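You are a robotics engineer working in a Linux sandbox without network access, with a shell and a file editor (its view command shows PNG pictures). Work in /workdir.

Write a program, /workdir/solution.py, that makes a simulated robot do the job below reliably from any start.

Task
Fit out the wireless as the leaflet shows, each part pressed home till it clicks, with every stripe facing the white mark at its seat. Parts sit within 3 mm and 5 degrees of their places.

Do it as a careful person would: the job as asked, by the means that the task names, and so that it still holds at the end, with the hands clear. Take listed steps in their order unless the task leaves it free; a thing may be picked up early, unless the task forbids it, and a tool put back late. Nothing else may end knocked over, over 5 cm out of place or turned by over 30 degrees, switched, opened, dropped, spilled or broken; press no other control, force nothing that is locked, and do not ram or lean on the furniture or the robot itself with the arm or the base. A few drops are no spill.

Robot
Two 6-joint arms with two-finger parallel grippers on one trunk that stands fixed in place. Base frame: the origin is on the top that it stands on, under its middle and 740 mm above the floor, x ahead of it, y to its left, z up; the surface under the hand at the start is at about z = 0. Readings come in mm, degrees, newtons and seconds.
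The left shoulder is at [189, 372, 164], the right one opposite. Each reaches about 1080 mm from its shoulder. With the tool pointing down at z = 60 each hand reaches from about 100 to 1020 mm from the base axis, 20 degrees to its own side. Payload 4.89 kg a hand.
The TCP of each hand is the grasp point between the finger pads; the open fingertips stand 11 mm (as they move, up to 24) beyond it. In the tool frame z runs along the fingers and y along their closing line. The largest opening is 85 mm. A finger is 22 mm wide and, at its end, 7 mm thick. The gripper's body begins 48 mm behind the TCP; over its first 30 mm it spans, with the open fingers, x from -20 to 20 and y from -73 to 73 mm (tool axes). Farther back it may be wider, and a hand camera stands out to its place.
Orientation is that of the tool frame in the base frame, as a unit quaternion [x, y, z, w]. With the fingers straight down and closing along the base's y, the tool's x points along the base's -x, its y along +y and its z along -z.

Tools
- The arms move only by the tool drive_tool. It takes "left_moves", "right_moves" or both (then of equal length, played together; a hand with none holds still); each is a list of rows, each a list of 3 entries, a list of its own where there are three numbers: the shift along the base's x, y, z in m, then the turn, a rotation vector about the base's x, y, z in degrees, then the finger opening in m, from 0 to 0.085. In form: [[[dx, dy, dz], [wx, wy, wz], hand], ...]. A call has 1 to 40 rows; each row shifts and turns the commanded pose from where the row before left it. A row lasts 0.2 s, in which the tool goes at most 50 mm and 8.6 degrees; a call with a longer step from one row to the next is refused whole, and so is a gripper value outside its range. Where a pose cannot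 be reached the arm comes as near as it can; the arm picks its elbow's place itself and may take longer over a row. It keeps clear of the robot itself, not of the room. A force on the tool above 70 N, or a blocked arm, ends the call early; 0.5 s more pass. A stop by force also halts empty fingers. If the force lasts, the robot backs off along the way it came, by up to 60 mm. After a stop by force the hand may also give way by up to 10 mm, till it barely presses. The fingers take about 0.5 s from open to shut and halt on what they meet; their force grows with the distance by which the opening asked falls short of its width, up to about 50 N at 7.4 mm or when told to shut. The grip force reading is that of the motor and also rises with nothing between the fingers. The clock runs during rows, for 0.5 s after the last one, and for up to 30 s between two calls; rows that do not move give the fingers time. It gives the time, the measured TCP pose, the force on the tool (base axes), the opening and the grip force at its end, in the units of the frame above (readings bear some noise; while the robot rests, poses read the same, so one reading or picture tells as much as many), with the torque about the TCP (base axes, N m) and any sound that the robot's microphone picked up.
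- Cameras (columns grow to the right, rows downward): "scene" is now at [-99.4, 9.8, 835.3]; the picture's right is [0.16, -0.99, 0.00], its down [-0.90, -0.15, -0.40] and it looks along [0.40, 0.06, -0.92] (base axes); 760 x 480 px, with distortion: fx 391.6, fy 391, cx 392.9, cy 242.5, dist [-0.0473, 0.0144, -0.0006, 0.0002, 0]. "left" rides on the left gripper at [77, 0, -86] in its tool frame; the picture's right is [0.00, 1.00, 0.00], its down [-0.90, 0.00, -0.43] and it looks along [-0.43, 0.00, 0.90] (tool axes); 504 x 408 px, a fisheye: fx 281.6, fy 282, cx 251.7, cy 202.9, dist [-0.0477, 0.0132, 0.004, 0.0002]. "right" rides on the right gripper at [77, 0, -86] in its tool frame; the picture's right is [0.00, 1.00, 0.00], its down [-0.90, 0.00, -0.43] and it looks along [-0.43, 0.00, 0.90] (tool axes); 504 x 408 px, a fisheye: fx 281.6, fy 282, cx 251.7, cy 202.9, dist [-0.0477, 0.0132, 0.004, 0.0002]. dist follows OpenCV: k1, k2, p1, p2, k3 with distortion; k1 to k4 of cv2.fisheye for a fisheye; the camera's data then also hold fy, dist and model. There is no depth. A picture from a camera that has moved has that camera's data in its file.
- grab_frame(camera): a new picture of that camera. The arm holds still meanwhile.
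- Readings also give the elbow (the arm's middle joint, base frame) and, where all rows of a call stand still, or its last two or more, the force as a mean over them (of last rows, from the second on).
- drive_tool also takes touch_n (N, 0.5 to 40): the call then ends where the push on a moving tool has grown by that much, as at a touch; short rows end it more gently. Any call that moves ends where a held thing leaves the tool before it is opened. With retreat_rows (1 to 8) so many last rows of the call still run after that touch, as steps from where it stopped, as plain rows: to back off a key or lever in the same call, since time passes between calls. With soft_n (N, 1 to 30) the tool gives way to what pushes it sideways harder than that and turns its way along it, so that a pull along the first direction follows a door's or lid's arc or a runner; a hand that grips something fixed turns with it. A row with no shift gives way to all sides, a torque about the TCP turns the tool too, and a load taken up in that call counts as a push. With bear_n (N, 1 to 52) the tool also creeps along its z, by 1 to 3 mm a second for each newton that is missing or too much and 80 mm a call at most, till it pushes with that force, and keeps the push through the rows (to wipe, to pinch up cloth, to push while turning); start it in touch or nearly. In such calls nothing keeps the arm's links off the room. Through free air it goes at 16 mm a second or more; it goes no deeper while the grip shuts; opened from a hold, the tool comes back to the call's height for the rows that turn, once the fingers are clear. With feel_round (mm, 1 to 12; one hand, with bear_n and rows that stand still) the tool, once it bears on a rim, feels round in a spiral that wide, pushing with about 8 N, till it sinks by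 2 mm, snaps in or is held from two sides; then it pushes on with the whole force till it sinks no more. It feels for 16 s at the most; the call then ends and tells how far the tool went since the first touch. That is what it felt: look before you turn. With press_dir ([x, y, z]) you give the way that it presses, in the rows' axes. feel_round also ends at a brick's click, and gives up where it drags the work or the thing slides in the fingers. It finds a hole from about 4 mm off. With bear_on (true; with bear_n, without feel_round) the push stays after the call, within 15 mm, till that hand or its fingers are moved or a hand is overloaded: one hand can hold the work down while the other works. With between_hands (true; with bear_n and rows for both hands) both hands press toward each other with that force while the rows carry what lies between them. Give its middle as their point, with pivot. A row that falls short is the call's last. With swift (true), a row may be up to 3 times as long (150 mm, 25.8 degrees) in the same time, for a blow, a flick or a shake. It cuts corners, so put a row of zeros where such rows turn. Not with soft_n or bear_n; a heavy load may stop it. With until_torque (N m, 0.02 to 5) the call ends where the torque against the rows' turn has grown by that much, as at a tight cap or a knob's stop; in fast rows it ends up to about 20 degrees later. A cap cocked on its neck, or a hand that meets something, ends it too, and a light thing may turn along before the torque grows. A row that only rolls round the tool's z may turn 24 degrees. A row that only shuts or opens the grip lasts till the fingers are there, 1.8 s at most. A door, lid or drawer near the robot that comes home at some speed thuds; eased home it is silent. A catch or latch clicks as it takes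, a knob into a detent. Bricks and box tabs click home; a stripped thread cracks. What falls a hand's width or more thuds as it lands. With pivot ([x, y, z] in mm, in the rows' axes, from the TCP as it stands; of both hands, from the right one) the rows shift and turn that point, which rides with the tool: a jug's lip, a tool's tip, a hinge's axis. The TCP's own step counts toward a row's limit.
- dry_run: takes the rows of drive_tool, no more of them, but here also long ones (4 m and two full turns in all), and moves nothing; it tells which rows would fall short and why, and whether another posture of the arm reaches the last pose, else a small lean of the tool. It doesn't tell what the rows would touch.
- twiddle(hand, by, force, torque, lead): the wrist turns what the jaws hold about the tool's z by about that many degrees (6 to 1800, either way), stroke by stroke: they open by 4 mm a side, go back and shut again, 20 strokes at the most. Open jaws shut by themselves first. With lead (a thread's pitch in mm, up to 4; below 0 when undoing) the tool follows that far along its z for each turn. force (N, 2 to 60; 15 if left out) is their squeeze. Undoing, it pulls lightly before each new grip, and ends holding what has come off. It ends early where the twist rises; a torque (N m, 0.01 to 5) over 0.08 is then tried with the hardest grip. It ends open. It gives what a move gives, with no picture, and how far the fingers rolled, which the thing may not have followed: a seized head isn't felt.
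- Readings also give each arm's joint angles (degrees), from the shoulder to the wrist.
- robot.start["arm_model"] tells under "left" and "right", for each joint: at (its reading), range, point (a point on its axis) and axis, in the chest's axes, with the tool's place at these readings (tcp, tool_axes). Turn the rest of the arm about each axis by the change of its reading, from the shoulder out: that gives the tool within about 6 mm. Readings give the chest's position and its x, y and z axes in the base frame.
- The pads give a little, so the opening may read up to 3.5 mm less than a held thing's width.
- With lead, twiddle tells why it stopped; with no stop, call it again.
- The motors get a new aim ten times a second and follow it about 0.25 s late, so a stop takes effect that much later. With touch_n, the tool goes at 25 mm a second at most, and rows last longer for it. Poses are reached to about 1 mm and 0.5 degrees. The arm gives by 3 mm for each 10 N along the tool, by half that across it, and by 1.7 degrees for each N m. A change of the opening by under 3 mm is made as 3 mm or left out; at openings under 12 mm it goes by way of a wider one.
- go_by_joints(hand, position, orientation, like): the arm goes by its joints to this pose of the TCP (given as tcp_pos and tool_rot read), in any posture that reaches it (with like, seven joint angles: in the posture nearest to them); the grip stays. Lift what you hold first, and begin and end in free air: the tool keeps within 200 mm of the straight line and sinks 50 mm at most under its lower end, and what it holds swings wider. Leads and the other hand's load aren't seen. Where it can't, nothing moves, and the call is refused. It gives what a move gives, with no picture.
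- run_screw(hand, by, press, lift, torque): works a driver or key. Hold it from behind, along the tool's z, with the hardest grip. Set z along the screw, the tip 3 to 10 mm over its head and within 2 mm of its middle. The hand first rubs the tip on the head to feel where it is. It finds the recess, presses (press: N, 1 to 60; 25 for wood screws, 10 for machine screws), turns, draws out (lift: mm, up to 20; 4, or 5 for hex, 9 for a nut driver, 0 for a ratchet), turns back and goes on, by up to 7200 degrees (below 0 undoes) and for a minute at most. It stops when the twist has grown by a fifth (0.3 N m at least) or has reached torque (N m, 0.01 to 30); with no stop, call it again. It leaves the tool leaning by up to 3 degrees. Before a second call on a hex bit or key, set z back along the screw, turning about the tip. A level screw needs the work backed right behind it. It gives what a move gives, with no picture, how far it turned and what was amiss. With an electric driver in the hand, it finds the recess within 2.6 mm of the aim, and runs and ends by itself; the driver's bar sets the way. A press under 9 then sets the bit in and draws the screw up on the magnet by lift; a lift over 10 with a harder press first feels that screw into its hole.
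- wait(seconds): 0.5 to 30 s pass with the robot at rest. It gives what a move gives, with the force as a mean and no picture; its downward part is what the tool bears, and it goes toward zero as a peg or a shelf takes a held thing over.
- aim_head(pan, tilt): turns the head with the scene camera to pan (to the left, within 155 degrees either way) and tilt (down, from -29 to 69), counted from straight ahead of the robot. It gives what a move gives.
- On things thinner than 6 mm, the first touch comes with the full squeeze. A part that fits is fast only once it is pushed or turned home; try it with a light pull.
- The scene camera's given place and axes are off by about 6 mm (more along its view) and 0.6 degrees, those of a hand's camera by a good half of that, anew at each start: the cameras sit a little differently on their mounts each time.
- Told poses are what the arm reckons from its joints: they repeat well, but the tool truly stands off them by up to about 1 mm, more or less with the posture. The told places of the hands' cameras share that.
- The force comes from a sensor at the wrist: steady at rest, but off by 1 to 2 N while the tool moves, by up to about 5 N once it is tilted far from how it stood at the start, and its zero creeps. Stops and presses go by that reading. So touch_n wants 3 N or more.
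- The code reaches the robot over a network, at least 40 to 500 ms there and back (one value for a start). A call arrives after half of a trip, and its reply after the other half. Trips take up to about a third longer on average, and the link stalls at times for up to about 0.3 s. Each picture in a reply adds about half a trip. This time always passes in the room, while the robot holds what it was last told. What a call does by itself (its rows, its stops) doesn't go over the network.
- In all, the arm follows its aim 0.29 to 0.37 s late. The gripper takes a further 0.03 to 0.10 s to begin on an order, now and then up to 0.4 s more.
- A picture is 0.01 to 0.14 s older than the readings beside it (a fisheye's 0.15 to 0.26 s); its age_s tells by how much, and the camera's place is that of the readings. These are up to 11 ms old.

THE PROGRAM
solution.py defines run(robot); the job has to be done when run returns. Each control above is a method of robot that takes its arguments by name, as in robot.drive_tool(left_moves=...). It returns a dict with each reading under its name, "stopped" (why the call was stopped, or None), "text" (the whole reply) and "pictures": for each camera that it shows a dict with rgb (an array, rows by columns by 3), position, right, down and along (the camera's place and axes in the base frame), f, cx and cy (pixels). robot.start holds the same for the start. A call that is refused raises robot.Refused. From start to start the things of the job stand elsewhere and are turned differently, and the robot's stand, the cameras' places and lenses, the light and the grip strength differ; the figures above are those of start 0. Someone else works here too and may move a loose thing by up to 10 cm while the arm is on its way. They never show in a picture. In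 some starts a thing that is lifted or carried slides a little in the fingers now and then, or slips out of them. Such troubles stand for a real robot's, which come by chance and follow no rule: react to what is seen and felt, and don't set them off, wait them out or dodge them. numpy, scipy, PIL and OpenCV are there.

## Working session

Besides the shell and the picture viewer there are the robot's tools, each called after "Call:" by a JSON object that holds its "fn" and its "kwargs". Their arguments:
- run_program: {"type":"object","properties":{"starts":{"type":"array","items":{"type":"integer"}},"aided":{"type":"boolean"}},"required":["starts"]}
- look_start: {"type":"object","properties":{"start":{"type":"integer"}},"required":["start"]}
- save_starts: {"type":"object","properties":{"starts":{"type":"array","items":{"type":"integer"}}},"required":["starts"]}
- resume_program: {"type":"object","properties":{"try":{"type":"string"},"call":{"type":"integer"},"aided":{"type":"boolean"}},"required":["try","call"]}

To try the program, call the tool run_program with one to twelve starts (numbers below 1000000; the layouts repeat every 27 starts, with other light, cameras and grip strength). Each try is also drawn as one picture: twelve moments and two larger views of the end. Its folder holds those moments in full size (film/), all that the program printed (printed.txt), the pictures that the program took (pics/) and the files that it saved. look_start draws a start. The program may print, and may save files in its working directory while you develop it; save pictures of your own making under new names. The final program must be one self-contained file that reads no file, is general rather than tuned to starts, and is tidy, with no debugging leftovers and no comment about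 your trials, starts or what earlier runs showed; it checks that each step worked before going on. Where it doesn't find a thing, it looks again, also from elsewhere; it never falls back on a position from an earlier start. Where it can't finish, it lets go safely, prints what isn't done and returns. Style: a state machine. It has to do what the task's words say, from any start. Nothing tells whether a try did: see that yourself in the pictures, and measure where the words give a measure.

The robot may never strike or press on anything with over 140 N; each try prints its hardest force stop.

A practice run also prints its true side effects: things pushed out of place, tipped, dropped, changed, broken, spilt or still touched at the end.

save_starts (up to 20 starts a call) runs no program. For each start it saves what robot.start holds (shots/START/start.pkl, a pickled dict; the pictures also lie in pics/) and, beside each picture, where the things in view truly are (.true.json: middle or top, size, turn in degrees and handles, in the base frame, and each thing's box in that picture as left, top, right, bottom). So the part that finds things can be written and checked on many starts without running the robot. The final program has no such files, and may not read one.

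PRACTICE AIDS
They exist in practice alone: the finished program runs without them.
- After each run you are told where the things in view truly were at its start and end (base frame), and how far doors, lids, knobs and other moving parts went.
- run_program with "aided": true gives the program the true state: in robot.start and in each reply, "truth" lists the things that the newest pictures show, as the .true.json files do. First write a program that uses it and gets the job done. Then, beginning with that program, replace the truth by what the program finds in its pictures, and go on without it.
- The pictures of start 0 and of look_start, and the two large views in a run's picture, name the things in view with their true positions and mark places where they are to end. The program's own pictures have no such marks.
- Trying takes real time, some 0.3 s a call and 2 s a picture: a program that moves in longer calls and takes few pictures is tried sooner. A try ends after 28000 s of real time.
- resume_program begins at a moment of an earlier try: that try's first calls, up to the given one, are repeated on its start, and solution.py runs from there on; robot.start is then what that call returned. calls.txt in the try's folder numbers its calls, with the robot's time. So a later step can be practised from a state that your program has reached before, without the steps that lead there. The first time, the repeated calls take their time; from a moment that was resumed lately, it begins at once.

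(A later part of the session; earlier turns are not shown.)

```bash
cd /workdir && cat src/e_motion*
```

```text
# ---------------------------------------------------------------- moving

class Trouble(Exception):
    """A step did not work out."""


class Lost(Trouble):
    """A part is not where it was thought to be."""


class NoWay(Trouble):
    """No free way leads to a pose; nothing has been run into."""


NO_BALLS = np.zeros((0, 4))
TRANSIT_GAP = 25.0
GIVE = 0.43  # mm that an arm gives for each newton of a downward push
CRAMPED = np.array([10, 10, 10, 10, 25, 6])  # degrees from the limits
PARKED = np.array([[j1, j2, j3, j2 + j3, 90.0, 0.0] for j1 in range(-60, 81, 20)
                   for j2 in (-25, -10, 5, 20) for j3 in (50, 70, 90, 105) if j2 + j3 < 95])


class Arm:
    """What is known of one arm: its readings, the opening it was told and what it holds."""

    def __init__(self, hand, start):
        self.hand, self.other = hand, None
        self.read(start)
        self.opening, self.load = FULLY_OPEN, NO_BALLS
        self.camera = Camera(start["pictures"][hand], self.pose)
        self.side = 1 if hand == "left" else -1

    def read(self, reply):
        self.pose = shift(reply[self.hand + "_tcp_pos"])
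        self.pose[:3, :3] = Rotation.from_quat(reply[self.hand + "_tool_rot"]).as_matrix()
        self.q = np.delete(np.array(reply[self.hand + "_joint angles"], float), 2)
        self.width = float(np.clip(reply[self.hand + "_width"], 0, FULLY_OPEN))
        self.force = np.array(reply[self.hand + "_wrist_force"], float)

    def tool_balls(self):
        return np.concatenate([hand_balls(self.width), self.load])

    def balls(self, q=None, tool=None):
        """The links and the hand with its load, as they stand or at each row of q."""
        poses = self.pose if q is None else tool_poses(self.hand, q)
        tool = place_balls(poses, self.tool_balls() if tool is None else tool)
        return np.concatenate([link_balls(self.hand, self.q if q is None else q), tool], 1)

    def spare_room(self, balls, solids):
        """Room beyond the margins that the links need to all else, and the hand to the robot's body."""
        links, tool = balls[:, :ALL_LINKS], balls[:, ALL_LINKS:]
        own = column(self.hand)
        return np.min([solid_gap(links[:, 3:], solids) - 15,
                       ball_gap(tool, links[:, :NEAR_LINKS]) - 25,
                       ball_gap(links[:, FAR_LINKS + 3:], links[:, :NEAR_LINKS - 3]) - 25,
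                       solid_gap(links[:, FAR_LINKS:], own) - 28, solid_gap(tool, own) - 21,
                       solid_gap(balls, column(self.other.hand) + MAST) - 20], 0)

    def travel_cost(self, q):
        """The length of the way to each posture, with an extra for those near the joints' limits."""
        spare = np.minimum(q - JOINT_LOW, JOINT_HIGH - q)
        return np.linalg.norm((q - self.q) * JOINT_TRAVEL, axis=-1) + 25 * np.maximum(CRAMPED - spare, 0).sum(-1)

    def reach(self, poses, back=0.0):
        """Joint angles for the poses; NaN unless the hand can also draw back from them by so much."""
        q = joint_angles(self.hand, poses)
        if back:
            q[~(np.abs(joint_angles(self.hand, poses @ shift(-Z * back)) - q).max(1) < 60)] = np.nan
        return q

    def fits(self, q, solids, gap, tool=None):
        """Whether the arm has room at each posture, with this gap round its hand."""
        balls = self.balls(q, tool)
        return (self.spare_room(balls, solids) > 0) & (solid_gap(balls[:, ALL_LINKS:], solids) > gap)


def in_order(costs, test, most=1500):
    """The indices that pass the test, the cheapest first; the test is given them in batches."""
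    order = np.argsort(costs)[:min(most, np.isfinite(costs).sum())]
    for first in range(0, len(order), 40):
        batch = order[first:first + 40]
        yield from batch[test(batch)]


def joint_line(a, b, step):
    count = max(1, int(np.ceil(np.linalg.norm((b - a) * JOINT_TRAVEL) / step)))
    return a + np.arange(1, count + 1)[:, None] / count * (b - a)


def pose_line(a, b, step=45.0):
    move, rotvec = difference(a, b)
    return between(a, b, max(1, int(np.ceil(max(np.linalg.norm(move) / step, np.linalg.norm(rotvec) / 8)))))


def as_rows(start, poses):
    """Steps (shift, turn) that lead through the poses, each as long as a row may be."""
    steps, last = [], start
    for pose, following in zip(poses, list(poses[1:]) + [None]):
        if following is not None:
            move, rotvec = difference(last, following)
            if np.linalg.norm(move) < 45 and np.linalg.norm(rotvec) < 8:
                continue
        for part in pose_line(last, pose):
            steps.append(difference(last, part))
            last = part
    return steps


class Body:
    """The two arms: reads them, plans their ways past the things on the bench, and drives them."""

    def __init__(self, robot, bench):
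        self.robot, self.bench = robot, bench
        self.left, self.right = self.arms = [Arm(hand, robot.start) for hand in HANDS]
        self.left.other, self.right.other = self.right, self.left
        self.rng = np.random.default_rng(0)
        self.stopped, self.heard = None, ""

    def run_rows(self, arm, steps, rest=2, **options):
        """Plays the steps, then rests. Returns whether they ran to their end."""
        steps = list(steps) + [(np.zeros(3), np.zeros(3))] * rest
        rows = [[(move / 1000).tolist(), rotvec.tolist(), arm.opening / 1000] for move, rotvec in steps]
        for first in range(0, len(rows), 40):
            reply = self.robot.drive_tool(**{arm.hand + "_moves": rows[first:first + 40]}, **options)
            for each in self.arms:
                each.read(reply)
            self.stopped = reply["stopped"]
            self.heard += str(reply.get("heard") or "")
            if self.stopped:
                return False
        return True

    def clicked(self):
        return "snap" in self.heard or "click" in self.heard

    def follow(self, arm, poses, rest=2, **options):
        """Drives through the poses; anything that keeps the hand from the last is trouble."""
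        if not self.run_rows(arm, as_rows(arm.pose, poses), rest, **options):
            raise Trouble(f"the {arm.hand} arm was stopped: {self.stopped}")
        move, rotvec = difference(arm.pose, poses[-1])
        if np.linalg.norm(move) > 8 or np.linalg.norm(rotvec) > 4:
            raise Trouble(f"the {arm.hand} arm fell short")

    def glide(self, arm, goal, rest=2, **options):
        self.follow(arm, pose_line(arm.pose, goal), rest, **options)

    def settle(self, arm, goal):
        """Takes out what is left of the way to a pose."""
        move, rotvec = difference(arm.pose, goal)
        if np.linalg.norm(move) > 0.4 or np.linalg.norm(rotvec) > 0.25:
            self.glide(arm, goal)

    def feel(self, arm, goal, force):
        """Goes slowly toward a pose. Returns whether a touch ended the way."""
        return not self.run_rows(arm, as_rows(arm.pose, pose_line(arm.pose, goal, 20)), touch_n=force)

    def roll(self, arm, angle):
        """Turns the last joint to this angle."""
        by = angle - arm.q[5]
        count = int(np.ceil(abs(by) / 20))
        if count and not self.run_rows(arm, [(np.zeros(3), arm.pose[:3, 2] * by / count)] * count, 3):
            raise Trouble(f"the {arm.hand} hand was stopped: {self.stopped}")

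    def set_opening(self, arm, opening):
        opening = float(np.clip(opening, 0, FULLY_OPEN))
        if abs(opening - arm.opening) > 0.5:
            arm.opening = opening
            self.run_rows(arm, [], rest=3)

    def look(self, arm):
        picture = self.robot.grab_frame(camera=arm.hand)["pictures"][arm.hand]
        return View(arm.camera, picture, np.concatenate([each.balls(tool=hand_balls(each.width))[0] for each in self.arms]))

    def route(self, arm, goal, mind_other):
        """Joint angles along a free way to the goal's, or None."""
        solids, tool, other = self.bench.solids(), arm.tool_balls(), arm.other.balls()

        def gaps(q):
            balls = arm.balls(q, tool)
            return np.stack([arm.spare_room(balls, solids), solid_gap(balls[:, ALL_LINKS:], solids),
                             ball_gap(balls, other) if mind_other else np.full(len(q), 60.0)], 1)

        needed = np.minimum([0.0, TRANSIT_GAP, TRANSIT_GAP], gaps(np.array([arm.q, goal])).min(0) - 2)

        def free(q):
            return np.all(gaps(q) >= needed, 1)

        direct = joint_line(arm.q, goal, 30)
        if free(direct).all():
            return direct
        nodes = self.waypoints(arm, goal)
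        nodes = np.concatenate([[arm.q, goal], nodes[free(nodes)]])
        lengths = np.linalg.norm((nodes[:, None] - nodes) * JOINT_TRAVEL, axis=2) + 60
        lengths[0, 1] = lengths[1, 0] = np.inf
        passed = set()
        for _ in range(120):
            before = dijkstra(lengths, indices=1, return_predecessors=True)[1]
            if before[0] < 0:
                break
            chain = [0]
            while chain[-1] != 1:
                chain.append(before[chain[-1]])
            for a, b in zip(chain, chain[1:]):
                if (a, b) not in passed:
                    if not free(joint_line(nodes[a], nodes[b], 30)).all():
                        lengths[a, b] = lengths[b, a] = np.inf
                        break
                    passed.add((a, b))
            else:
                return np.concatenate([joint_line(nodes[a], nodes[b], 30) for a, b in zip(chain, chain[1:])])
        return None

    def waypoints(self, arm, goal):
        """Postures that a detour may pass: the ends and the way between them, raised and scattered."""
        shares = np.concatenate([[0, 0, 0, 1, 1, 1], self.rng.uniform(0, 1, 60)])[:, None]
        q = arm.q + shares * (goal - arm.q)
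        q[6:] += self.rng.normal(0, 1, (60, 6)) * [12, 8, 8, 10, 8, 15]
        poses = tool_poses(arm.hand, q)
        poses[:, 2, 3] += np.concatenate([[50, 120, 220] * 2, self.rng.uniform(0, 220, 60)])
        q = joint_angles(arm.hand, poses)
        return q[~np.isnan(q[:, 0])]

    def go_along(self, arm, way, last, rest):
        fine = np.concatenate([joint_line(a, b, 8) for a, b in zip([arm.q, *way], way)])
        poses = tool_poses(arm.hand, fine)
        poses[-1] = poses[-1] if last is None else last
        self.follow(arm, poses, rest)

    def make_way(self, arm, balls):
        """Parks the arm clear of the balls (n x k x 4), unless it is clear of them already."""
        balls = balls[::max(1, len(balls) // 12)][None, :, :].reshape(1, -1, 4)
        if ball_gap(arm.balls(), balls)[0] >= 40:
            return
        parked = PARKED.copy()
        parked[:, 5] = arm.q[5]
        places, solids = arm.balls(parked), self.bench.solids()
        gap = np.minimum(ball_gap(places, balls), ball_gap(places, arm.other.balls()))
        fits = (arm.spare_room(places, solids) > 0) & (solid_gap(places[:, ALL_LINKS:], solids) > TRANSIT_GAP)
        cost = np.where(fits & (gap > TRANSIT_GAP), arm.travel_cost(parked) - 30 * gap, np.inf)
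        for best in np.argsort(cost)[:3]:
            way = self.route(arm, parked[best], True) if np.isfinite(cost[best]) else None
            if way is not None:
                return self.go_along(arm, way, None, 1)

    def travel(self, arm, goal, rest=2, keep_other=False, then=None):
        """Goes to a pose by a free way. The other arm makes way, also for the poses in then, unless it is kept."""
        q = joint_angles(arm.hand, goal)[0]
        way = None if np.isnan(q[0]) else self.route(arm, q, keep_other)
        if way is not None and not keep_other:
            swept = arm.balls(way)
            later = [] if then is None else [arm.balls(joint_angles(arm.hand, then))]
            self.make_way(arm.other, np.concatenate([swept[::-1]] + later))
            gaps = ball_gap(swept, arm.other.balls())
            if gaps.min() < min(TRANSIT_GAP, gaps[0] - 2):
                way = self.route(arm, q, True) if gaps[-1] > 20 else None
        if way is None:
            raise NoWay(f"no free way for the {arm.hand} arm")
        self.go_along(arm, way, goal, rest)

    def travel_to_any(self, goals, **options):
        """Goes to the first of the goals (arm, pose) to which there is a way, and returns that arm."""
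        for arm, pose in itertools.islice(goals, 6):
            try:
                self.travel(arm, pose, **options)
                return arm
            except NoWay:
                continue
        raise NoWay("no place to go to can be reached")

    def viewpoints(self, arms, target, distances, sights, costs=0.0, clear_of=None):
        """Arms and poses that show the target along one of the sights, the handiest first.

        The costs go with the sights. With clear_of, hand and sight keep clear of those balls.
        """
        yaws, solids = np.arange(0, 360, 24), self.bench.solids()
        costs = np.tile(np.repeat(np.broadcast_to(costs, len(sights)), len(yaws)), len(distances))

        def options(arm):
            poses = arm.camera.aims(target, distances, sights, yaws)
            q, eyes = arm.reach(poses), (poses @ arm.camera.mount)[:, :3, 3]

            def test(batch):
                balls, out = arm.balls(q[batch]), eyes[batch] - target
                sight = beads(target + 45 * unit(out), target + 0.7 * out, 6, 14)
                good = arm.fits(q[batch], solids, TRANSIT_GAP - 5) & (ball_gap(sight, balls[:, :ALL_LINKS]) > 10)
                good &= solid_gap(sight, column("left") + column("right") + MAST + self.bench.tall_things()) > 0
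                if clear_of is not None:
                    good &= (ball_gap(balls, clear_of[None]) > TRANSIT_GAP) & (ball_gap(sight, clear_of[None]) > 0)
                return good

            total = arm.travel_cost(q) + costs
            return ((total[i], arm.hand, i, arm, poses[i]) for i in in_order(total, test))

        return (option[-2:] for option in heapq.merge(*map(options, arms)))
```

```bash
cd /workdir && cat src/f_sight* src/g_case* src/h_parts*
```

```text
# ---------------------------------------------------------------- finding things by their colours

COLOURS = {  # tones relative to the wood, and how far they spread
    "wood": ([0.0, 0.0, 0.0], [0.25, 0.026, 0.045]),
    "rack": ([0.0, 0.075, 0.03], [0.2, 0.03, 0.05]),
    "cream": ([0.08, -0.09, 0.04], [0.16, 0.025, 0.04]),
    "black": ([-1.2, -0.1, 0.21], [0.35, 0.07, 0.08]),
    "grey": ([-0.25, -0.15, 0.27], [0.25, 0.045, 0.05]),
    "glass": ([-0.03, -0.09, 0.16], [0.18, 0.04, 0.05]),
    "white": ([0.35, -0.15, 0.26], [0.22, 0.045, 0.06]),
    "red": ([-0.7, 0.72, 0.17], [0.3, 0.17, 0.08]),
    "gold": ([-0.33, 0.05, -0.34], [0.28, 0.05, 0.1]),
    "green": ([-0.76, -0.68, -0.21], [0.3, 0.18, 0.1]),
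    "orange": ([-0.55, 0.42, -0.35], [0.3, 0.08, 0.11]),
    "blue": ([-0.7, -0.4, 0.73], [0.3, 0.13, 0.13]),
    "brown": ([-0.8, 0.27, -0.01], [0.3, 0.08, 0.09])}

PALE, DARK, WOODEN = "grey white glass", "brown black", "wood rack cream"


def colour_shares(tones):
    """How likely each colour is, given the tones."""
    odds = {}
    for name, (mean, spread) in COLOURS.items():
        off = np.square((tones - np.float32(mean)) / np.float32(spread)) @ np.ones(3, np.float32)
        odds[name] = np.float32(np.prod(spread) ** -0.5) / (1 + off / 6) ** 5
    total = sum(odds.values()) + 0.01
    return {name: value / total for name, value in odds.items()}


def patch(x_range, y_range, step=4.0):
    """Points (x, y) that cover a rectangle."""
    xs, ys = (np.linspace(a, b, int(abs(b - a) / step) + 1) for a, b in (x_range, y_range))
    return grid(xs, ys).reshape(-1, 3)[:, :2]


def ring(radius, count=16, centre=(0, 0)):
    return heading(np.arange(count) * 360 / count)[:, :2] * radius + centre


def border(half_x, half_y, step=12.0):
    return np.concatenate([patch((-half_x, half_x), (y, y), step) for y in (-half_y, half_y)]
                          + [patch((x, x), (-half_y, half_y), step) for x in (-half_x, half_x)])


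class Map:
    """The colours that the views show on a level plane, seen from above."""

    def __init__(self, views, height, area, step, hiding=()):
        self.origin, self.step = np.array([area[0], area[2]], float), step
        self.cells = grid(np.arange(area[0], area[1], step), np.arange(area[2], area[3], step), height)
        total, weights = np.zeros(self.cells.shape, np.float32), np.zeros(self.cells.shape[:2], np.float32)
        for view in views:
            distance = np.linalg.norm(self.cells - view.eye, axis=2)
            near = distance < 2.0 * (view.eye[2] - height)
            points = self.cells[near]
            if len(points):
                pixels = view.project(points)
                seen = view.shows(points, pixels)
                for solid in hiding:
                    seen &= ~solid.hides(view.eye, points)
                weight = seen * ((view.eye[2] - height) / distance[near]) ** 8 * (400 / distance[near]) ** 5
                weight *= np.where(lookup(view.rgb, pixels)[:, 0] > 250, 0.1, 1.0)
                total[near] += lookup(view.tones, pixels) * weight[:, None]
                weights[near] += weight
        self.seen = np.pad(weights[1:-1, 1:-1] > 0, 1)
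        self.tones = total / (weights[..., None] + 1e-12)
        self.shares = {name: share * self.seen for name, share in colour_shares(self.tones).items()}

    def layer(self, colours):
        return sum(self.shares[name] for name in colours.split())

    def scores(self, pattern, places):
        """How well a pattern (points, colours, weight) fits at each of the places (x, y, yaw)."""
        along = heading(places[:, 2]).astype(np.float32)[:, None, :2] / self.step
        centres = ((places[:, None, :2] - self.origin) / self.step).astype(np.float32)
        score = 0.0
        for points, colours, weight in pattern:
            points = points.astype(np.float32)
            pixels = centres + along * points[:, :1] + along[..., ::-1] * np.float32([-1, 1]) * points[:, 1:]
            score = score + weight * lookup(self.layer(colours), pixels).mean(1)
        return score

    def best(self, pattern, spacing, yaws):
        """The score and the place (x, y, yaw) where the pattern fits best; its origin has its first colour."""
        stride = max(1, round(spacing / self.step))
        likely = cv2.blur(self.layer(pattern[0][1]), (2 * stride + 1,) * 2)[::stride, ::stride].ravel()
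        order = np.argsort(-likely)[:min(4000, max(1, np.sum(likely > 0.2)))]
        centres = self.cells[::stride, ::stride, :2].reshape(-1, 2)[order]
        places = np.concatenate([np.repeat(centres, len(yaws), 0), np.tile(yaws, len(centres))[:, None]], 1)
        sparse = [(points[np.linspace(0, len(points) - 1, 11).astype(int)], *rest) for points, *rest in pattern]
        for stage, count in ((sparse, 1500), (pattern, 8)):
            places = places[np.argsort(-self.scores(stage, places))[:count]]
        steps = np.array(list(itertools.product((-1, 0, 1), repeat=3))) * [spacing, spacing, np.ptp(yaws[:2])]
        for scale in (0.6, 0.6, 0.4, 0.25, 0.12):
            trials = places[:, None] + scale * steps
            scores = self.scores(pattern, trials.reshape(-1, 3)).reshape(len(places), -1)
            places = trials[np.arange(len(places)), scores.argmax(1)]
        return scores.max(), places[scores.max(1).argmax()]

    def erase(self, solids, margin=0.0):
        """Blanks the cells in the solids."""
        for solid in solids:
            extent = np.abs(solid.pose[:3, :3]) @ solid.half + margin
            low, high = (np.maximum((solid.pose[:3, 3] + side * extent)[:2] - self.origin, 0) / self.step for side in (-1, 1))
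            window = np.s_[int(low[1]):int(high[1]) + 2, int(low[0]):int(high[0]) + 2]
            inside = solid.distance(self.cells[window]) < margin
            for share in self.shares.values():
                share[window][inside] = 0


# ---------------------------------------------------------------- the case, and the cameras' true seats

PLATE, SOCKET_TOP = 50.0, 65.0
SOCKETS = [(x, 52.0) for x in (-120.0, -60.0, 0.0, 60.0, 120.0)] + [(-120.0, -40.0), (120.0, -40.0)]
SHAFTS = [(0.0, -40.0), (-60.0, -45.0), (60.0, -45.0)]
PRINTS = ([(x, 20.0, 10, 7) for x, _ in SOCKETS[:5]]  # middle and half size of the labels on the plate
          + [(-120.0, -79.0, 19, 6), (120.0, -79.0, 21, 6), (-60.0, -69.0, 20, 6), (60.0, -69.0, 18, 6),
             (0.0, -72.0, 7, 7), (0.0, -15.0, 22, 8)])
GRAIN = 0.5
CASE_PATTERN = [(patch((-145, 145), (-80, 80), 20), "black grey brown", 0.4),
                (border(170, 105), "wood rack cream", 0.4), (border(152, 87), "wood rack cream", -0.4),
                (np.concatenate([ring(9, 4, socket) for socket in SOCKETS]), "brown", 0.2)]


@dataclass
class Landmark:
    centre: np.ndarray
    image: np.ndarray

    def points(self, reach=0.0):
        half_y, half_x = (np.array(self.image.shape) - 1) / 2 * GRAIN + reach
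        return self.centre + grid(np.arange(-half_x, half_x + 0.1, GRAIN), np.arange(-half_y, half_y + 0.1, GRAIN))

    def in_sight(self, view, case, solids):
        points = transform(case, self.points()[::6, ::6].reshape(-1, 3))
        steep = angle_between(view.eye - points.mean(0), Z) < 52
        return steep and view.shows(points).all() and not any(solid.hides(view.eye, points).any() for solid in solids)

    def spot(self, view, case, reach):
        """The pixel at which the view shows this mark, or None."""
        around = lookup(view.grey, view.project(transform(case, self.points(reach))))
        fit = cv2.matchTemplate(around, self.image, cv2.TM_CCOEFF_NORMED)
        row, col = np.unravel_index(fit.argmax(), fit.shape)
        if fit.max() < 0.65 or not (0 < row < len(fit) - 1 and 0 < col < len(fit) - 1):
            return None
        offset = np.array([col + summit(fit[row, col - 1:col + 2]), row + summit(fit[row - 1:row + 2, col]), 0])
        return view.project(transform(case, self.centre + offset * GRAIN - [reach, reach, 0]))


def summit(three):
    """Where the parabola through three values has its top, counted from the middle one."""
    return (three[0] - three[2]) / (2 * (three[0] - 2 * three[1] + three[2]) - 1e-9)


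def socket_landmark(x, y):
    """A socket from above: the middle hole, the eight pin holes and the white mark."""
    mark = Landmark(np.array([x, y, SOCKET_TOP]), np.zeros((57, 49), np.float32))
    p = (mark.points() - mark.centre)[..., :2]
    holes = np.linalg.norm(p[:, :, None] - heading(22.5 + 45 * np.arange(8))[:, :2] * 9.3, axis=3).min(2)
    mark.image[np.linalg.norm(p, axis=2) < 4.6] = -0.7
    mark.image[holes < 1.4] = -0.8
    mark.image[(np.abs(p[..., 0]) < 2.3) & (p[..., 1] < -11.0)] = 1.0
    mark.image = cv2.GaussianBlur(mark.image, (0, 0), 1.3)
    return mark


def learn_prints(views, case, solids):
    """The labels on the plate as these views show them, to find the case by once its sockets are filled."""
    marks = []
    for x, y, half_x, half_y in PRINTS:
        mark = Landmark(np.array([x, y, PLATE]), np.zeros((int(2 * half_y / GRAIN) + 1, int(2 * half_x / GRAIN) + 1)))
        points = transform(case, mark.points())
        images = [lookup(view.grey, view.project(points)) for view in views if mark.in_sight(view, case, solids)]
        if images:
            mark.image = np.median(images, 0)
            marks.append(mark)
    return marks


def fit_case(views, case, marks, solids, reach, calibrate=False):
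    """The case's pose from landmarks within reach of where they are expected; None unless most of them agree.

    With calibrate, the seats of the views' cameras are corrected too.
    """
    cameras = list({view.camera for view in views}) if calibrate else []
    slack = np.array([100, 100, 100 if reach > 10 else 0.3] + [10, 10, 10, 1, 1, 1] * len(cameras))
    sought = [(view, mark) for view in views for mark in marks if mark.in_sight(view, case, solids)]
    x, start = np.zeros(len(slack)), case

    def placed(x):
        for camera, seat in zip(cameras, x[3:].reshape(-1, 6)):
            camera.correction = shift(seat[:3]) @ turn(seat[3:])
        return start @ upright([x[0], x[1], 0], x[2])

    def errors(x):
        pose = placed(x)
        return np.array([view.project(transform(pose, point)) - pixel for view, point, pixel in found])

    for window in (reach, 3):
        found = [(view, mark.centre, mark.spot(view, case, window)) for view, mark in sought]
        found = [each for each in found if each[2] is not None]
        if len(found) < 3:
            return None
        x = least_squares(lambda x: np.append(errors(x), x / slack), x, loss="soft_l1", f_scale=0.5).x
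        case = placed(x)
    fit_case.info = (len(sought), np.round(np.sort(np.linalg.norm(errors(x), axis=1)), 1)[-8:])  # DEV
    return case if np.sum(np.linalg.norm(errors(x), axis=1) < 1.8) >= max(3, 0.6 * len(sought)) else None


# ---------------------------------------------------------------- the parts

BASE_RADIUS, BASE_LOW, BASE_HIGH = 15.0, 14.0, 34.0
BASE = [(0, 4), (3, 4), (3, 10.5), (BASE_LOW, 10.5), (BASE_LOW, BASE_RADIUS), (BASE_HIGH, BASE_RADIUS)]
BASE_RIMS = [(BASE_LOW, BASE_RADIUS, -1), (BASE_HIGH, BASE_RADIUS, 0)]


@dataclass(eq=False)
class Kind:
    """A kind of part. Its frame stands at its foot, with z to its top and the stripe toward -y."""
    name: str
    colour: str
    outline: list  # height and radius, from the foot up
    rims: list  # height, radius and the way that the face beside it looks (0 for a change of colour)
    hold: float  # height of the TCP when it is held from above
    lean: float = 90.0  # of its axis above the level, as it rests on the bench
    striped: bool = True

    def __post_init__(self):
        self.heights, self.radii = np.array(self.outline, float).T
        self.length, self.radius = self.heights[-1], self.radii.max()
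        self.plugs, self.lies = self.outline[:len(BASE)] == BASE, self.lean < 45
        self.crown = self.heights[self.radii > 4.5][-1]  # where its body ends, below any cap

    def radius_at(self, height):
        return np.interp(height, self.heights + 1e-6 * np.arange(len(self.heights)), self.radii, 0, 0)

    def width_at(self, low, high):
        """Its greatest width between two heights."""
        return 2 * self.radius_at(np.linspace(low, high, 16)).max()

    def resting(self, x, y, yaw):
        """Its pose on the bench, with its middle over x, y and its top (or its x) toward yaw."""
        if not self.lies:
            return upright([x, y, 0], yaw)
        lean = np.radians(self.lean)
        axis = heading(yaw) * np.cos(lean) + Z * np.sin(lean)
        rise = np.max(self.radii * np.cos(lean) - (self.heights - self.length / 2) * np.sin(lean))
        return frame([x, y, rise], axis, Z) @ shift(-Z * self.length / 2)

    def middle(self, pose):
        return transform(pose, Z * self.length / 2)

    def end_for_end(self, pose):
        return pose @ shift(Z * self.length) @ turn(X * 180)

    @cached_property
    def slabs(self):
        """Cylinders (low, high, radius) that hold it."""
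        cuts = [0.0]
        for height in np.arange(1.0, self.length):
            if np.ptp(self.radius_at(np.arange(cuts[-1] + 0.5, height + 1))) > 3 and height - cuts[-1] > 3:
                cuts.append(height)
        cuts.append(self.length)
        return [(low, high, self.width_at(low + 0.5, high - 0.5) / 2) for low, high in zip(cuts, cuts[1:])]

    def solids(self, pose):
        return [cylinder(pose, *slab) for slab in self.slabs]

    def balls(self, pose):
        """Balls that fill it."""
        heights = np.linspace(min(12, self.length / 2), max(self.length - 12, self.length / 2), 6)
        radii = [self.width_at(height - 8, height + 8) / 2 + 1 for height in heights]
        return np.column_stack([transform(pose, heights[:, None] * Z), radii])

    def cover(self, low, high, inset=2.5):
        """Points within its side view between two heights, counted from its middle."""
        points = patch((low + inset, high - inset), (-24, 24), 3)
        return points[np.abs(points[:, 1]) < self.radius_at(points[:, 0]) - inset] - [self.length / 2, 0]

    def flanks(self, low, high, beyond=5.0):
        heights = np.arange(low, high, 4)
        radii = self.radius_at(heights) + beyond
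        return np.concatenate([np.stack([heights, side * radii], 1) for side in (-1, 1)]) - [self.length / 2, 0]

    @cached_property
    def pattern(self):
        """How it looks on a map."""
        if not self.lies:
            inside = np.concatenate([ring(share * self.radius, 12) for share in (0.3, 0.5, 0.8)])
            around = np.concatenate([ring(self.radius + 5), ring(self.radius + 12)])
            mark = patch((0, 0), (-4, -13), 1.5) if self.striped else inside
            return [(inside, self.colour, 0.8 if self.striped else 0.5), (mark, DARK + " gold grey", 0.5),
                    (around, self.colour, -0.8)]
        low, half = BASE_HIGH if self.plugs else 0.0, self.length / 2
        around = np.concatenate([self.flanks(low + 2, self.crown), patch((self.crown + 5 - half,) * 2, (-10, 10))])
        if not self.plugs:
            around = np.concatenate([around, patch((-5 - half,) * 2, (-16, 16))])
            return [(self.cover(0, self.crown), self.colour, 1.0), (around, self.colour + " black", -0.6)]
        return [(self.cover(low, self.crown), self.colour, 0.6), (around, self.colour, -0.4),
                (self.cover(BASE_LOW, BASE_HIGH), "black", 0.4), (self.flanks(BASE_LOW, BASE_HIGH), "black", -0.15)]

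    def edges(self, eye):
        """Points on the edges that an eye (in its frame) sees, and the way along the edge at each."""
        away, side = np.hypot(eye[0], eye[1]), bearing(eye)
        heights = np.arange(BASE_LOW + 2 if self.plugs else 2, self.crown - 1, 2.5)
        radii = self.radius_at(heights)
        slopes = self.radius_at(heights + 0.5) - self.radius_at(heights - 0.5)
        cosines = (radii + slopes * (eye[2] - heights)) / away
        keep = (np.abs(cosines) < 0.9) & (np.abs(slopes) < 1.2)
        points, ways = [], []
        for sign in (-1, 1) if self.lies else ():
            out = heading(side + sign * np.degrees(np.arccos(cosines[keep])))
            points.append(out * radii[keep, None] + Z * heights[keep, None])
            ways.append(out * slopes[keep, None] + Z)
        for height, radius, facing in self.rims:
            out = heading(side + np.arange(0, 360, 10))
            near = (out @ eye - radius) / away
            seen = (near > 0) != (facing * (eye[2] - height) > 0)
            out = out[seen & ((np.abs(near) > 0.35) | (not self.lies))]
            points.append(out * radius + Z * height)
            ways.append(np.cross(Z, out))
        return np.concatenate(points), np.concatenate(ways)


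def valve(name, colour, bulb, cap, hold, lean):
    top = bulb[-1][0]
    return Kind(name, colour, BASE + bulb + [(top, 3.3), (top + 7, 3.3)] * cap, BASE_RIMS, hold, lean)


def coil(name, colour):
    return Kind(name, colour, BASE + [(34, 14.2), (62, 14.2), (66, 13.5)], BASE_RIMS + [(66, 13.5, 1)], 67, -3)


RED = valve("red valve", "red", [(34, 14.7), (74, 14.7), (79, 13.2), (82, 10.3), (84, 5)], True, 80, -1)
GOLD = valve("gold valve", "gold", [(34, 14.7), (82, 14.7), (87, 13.2), (90, 10.3), (92, 5)], True, 88, -1)
GREY = valve("grey valve", PALE, [(34, 14.6), (66, 18.2), (73, 18.3), (78, 16.8), (84, 12.3), (87, 11.7),
                                  (96, 11.5), (98, 9), (99, 5)], True, 83, 3)
BLUE = valve("blue valve", "blue", [(34, 14.3), (66, 17.7), (76, 18.1), (80, 17), (86, 12), (89, 11.3),
                                    (99, 11.2), (102, 7)], False, 84, 3)
CLEAR = valve("clear valve", PALE, [(34, 14.3), (72, 19.3), (85, 19.6), (89, 18), (95, 13), (98, 12),
                                    (109, 11.8), (112, 7)], False, 92, 5)
GREEN, ORANGE = coil("green coil", "green"), coil("orange coil", "orange")
CAN = Kind("can", PALE, [(0, 22.5), (73, 22.5), (75, 21)], [(0, 22.5, -1), (0, 22.5, 0), (74.5, 22, 1), (74.5, 22, 0)],
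           75, 0, False)
DIAL = Kind("dial", "cream", [(0, 24), (3, 24), (3, 14.6), (21, 14.6)], [(0, 24, -1), (3, 24, 1), (21, 14.6, 1)], 31)
KNOB = Kind("knob", "brown", [(0, 13), (18, 13)], [(0, 13, -1), (18, 13, 1)], 28, striped=False)

RESTING_SLACK = {True: (1.2, 6, 6, 8, 2), False: (5, 5, 0.2, 0.2, 0.2)}  # for lying and for standing parts


def fit_outline(kind, sightings, guess, slack, reach=3.0):
    """Fits the part's edges to views, each given with the pose of the frame that the part is fixed in.

    The slack is how far the guess may be off along its axes and about its x and y. Returns the pose in that
    frame and the share of the edge points that found an edge.
    """
    pivot = shift(Z * kind.length / 2)
    pose, moved, share = guess, np.zeros(5), 0.0
    offsets = np.linspace(-3, 3, 25)
    for blur in reach * np.geomspace(1, 0.01, 16):
        rows, targets, weights, hits = [], [], [], []
        for view, holder in sightings:
            place = holder @ pose
            points, ways = kind.edges(transform(inverse(place), view.eye))
            world = transform(place, points)
            pixels = view.project(world)
            distance = np.linalg.norm(world - view.eye, axis=1)
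            clear = view.camera.sees(pixels, 6) & (lookup(view.blocked, pixels, cv2.INTER_NEAREST) > distance + 20)
            if clear.sum() < 8:
                continue
            points, ways, world, pixels = points[clear], ways[clear], world[clear], pixels[clear]
            normals = unit(view.project(transform(place, points + 0.1 * ways)) - pixels)[:, ::-1] * [1, -1]
            pulls = np.stack([np.sum((view.project(world + axis) - pixels) * normals, 1) for axis in place[:3, :3].T], 1)
            twists = np.cross(points - pivot[:3, 3], pulls)[:, :2] * np.pi / 180
            spread = max(1.1, blur * view.camera.focal[0] / distance.mean())
            along = pixels[:, None] + normals[:, None] * (offsets * spread)[:, None]
            step = lookup(view.colours, along + 0.75 * normals[:, None]) - lookup(view.colours, along - 0.75 * normals[:, None])
            strength = np.sum(step ** 2, 2)
            votes = (strength / (1 + strength / 2500)) ** 1.5 * np.exp(-offsets ** 2 / 2) + 1e-3
            rows.append(np.concatenate([pulls, twists], 1))
            targets.append(votes @ offsets * spread / votes.sum(1) * 1.4)
            middle = strength[:, 9:16].max(1)
            weights.append(middle / (middle + 120) / spread ** 2)
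            hits.append((middle > 60) & (middle > 0.7 * strength[:, 4:21].max(1)))
        if not rows:
            return guess, 0.0
        rows, targets, weights = np.concatenate(rows), np.concatenate(targets), np.concatenate(weights)
        prior = 4 / np.square(slack)
        change = np.linalg.solve(rows.T * weights @ rows + np.diag(prior), rows.T * weights @ targets - prior * moved)
        moved += change
        pose = pose @ pivot @ shift(change[:3]) @ turn([*change[3:], 0]) @ inverse(pivot)
        share = np.concatenate(hits).mean()
    return pose, share


def fit_resting(kind, views, guess):
    """The pose of a part on the bench, from a guess that may be some way off along its axis."""
    sightings = [(view, np.eye(4)) for view in views]
    fits = [fit_outline(kind, sightings, guess @ shift(Z * along), RESTING_SLACK[kind.lies])
            for along in ((0, -6, 6) if kind.lies else (0,))]
    return max(fits, key=lambda fit: fit[1])


def mouth_darkness(view, pose):
    """How much darker than the wood a can's foot end looks."""
    disc = np.column_stack([np.concatenate([ring(8, 8), ring(14, 12)]), np.zeros(20)])
    return -np.median(lookup(view.tones, view.project(transform(pose, disc)))[:, 0])


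def shows_anode(view, pose):
    """Whether a pale valve is darker along its middle than at its flanks, as only the clear one is."""
    middle = transform(pose, np.arange(56, 78, 2.0)[:, None] * Z)
    side = unit(np.cross(view.eye - pose[:3, 3], pose[:3, 2]))
    core, flanks = (np.median(lookup(view.tones, view.project(middle + np.multiply.outer(offsets, side)[:, None]))[..., 0])
                    for offsets in ([-2, 0, 2], [-13, -10, 10, 13]))
    return core - flanks < -0.07


def shade_round(view, pose, angles):
    """The brightness of a base at these angles round its axis."""
    points = heading(angles) * (BASE_RADIUS + 0.4) + np.arange(17.0, 31.5, 1.5)[:, None, None] * Z
    return np.median(lookup(view.grey, view.project(transform(pose, points))), 0)


def stripe_in(shades):
    """The index at which a stripe stands out most from shades taken a degree apart, and by how much it does."""
    core, flank = np.convolve(shades, np.ones(11) / 11, "same"), np.convolve(shades, np.ones(5) / 5, "same")
    contrast = core[15:-15] - np.maximum(flank[2:-28], flank[28:-2])
    best = 15 + contrast.argmax()
    near = np.arange(best - 13, best + 14)
    weights = np.clip(shades[near] - core[best] + 0.7 * contrast.max(), 0, 0.5 * abs(contrast.max())) + 1e-9
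    return near @ weights / weights.sum(), contrast.max()


def dial_turned(views, pose):
    """The dial's pose, turned so that its -y lies along the black stripe; and how plainly that shows."""
    stripe = np.array([[0, -r, 21.0] for r in np.arange(2, 13.0)] + [[0, -r, 4.0] for r in np.arange(17, 23.0)])
    across = np.array([-3.2, -1.0, 1.0, 3.2])[:, None, None] * X

    def contrast(yaws, offsets):
        local = stripe + across + np.multiply.outer(offsets, X)[:, None, None]
        points = transform(pose, np.einsum("aij,bcdj->abcdi", spins(yaws)[:, :3, :3], local))
        total = 0.0
        for view in views:
            shades = lookup(view.grey, view.project(points))
            total += np.mean((shades[:, :, 0] + shades[:, :, 3] - shades[:, :, 1] - shades[:, :, 2]) / 2, 2)
        return total.max(1) / len(views)

    yaws = np.arange(0, 360, 4.0)
    yaws = yaws[contrast(yaws, np.array([-1.0, 0, 1])).argmax()] + np.arange(-10, 10.1, 0.5)
    scores = contrast(yaws, np.arange(-1.2, 1.3, 0.2))
    return pose @ turn(Z * yaws[scores.argmax()]), scores.max()
```

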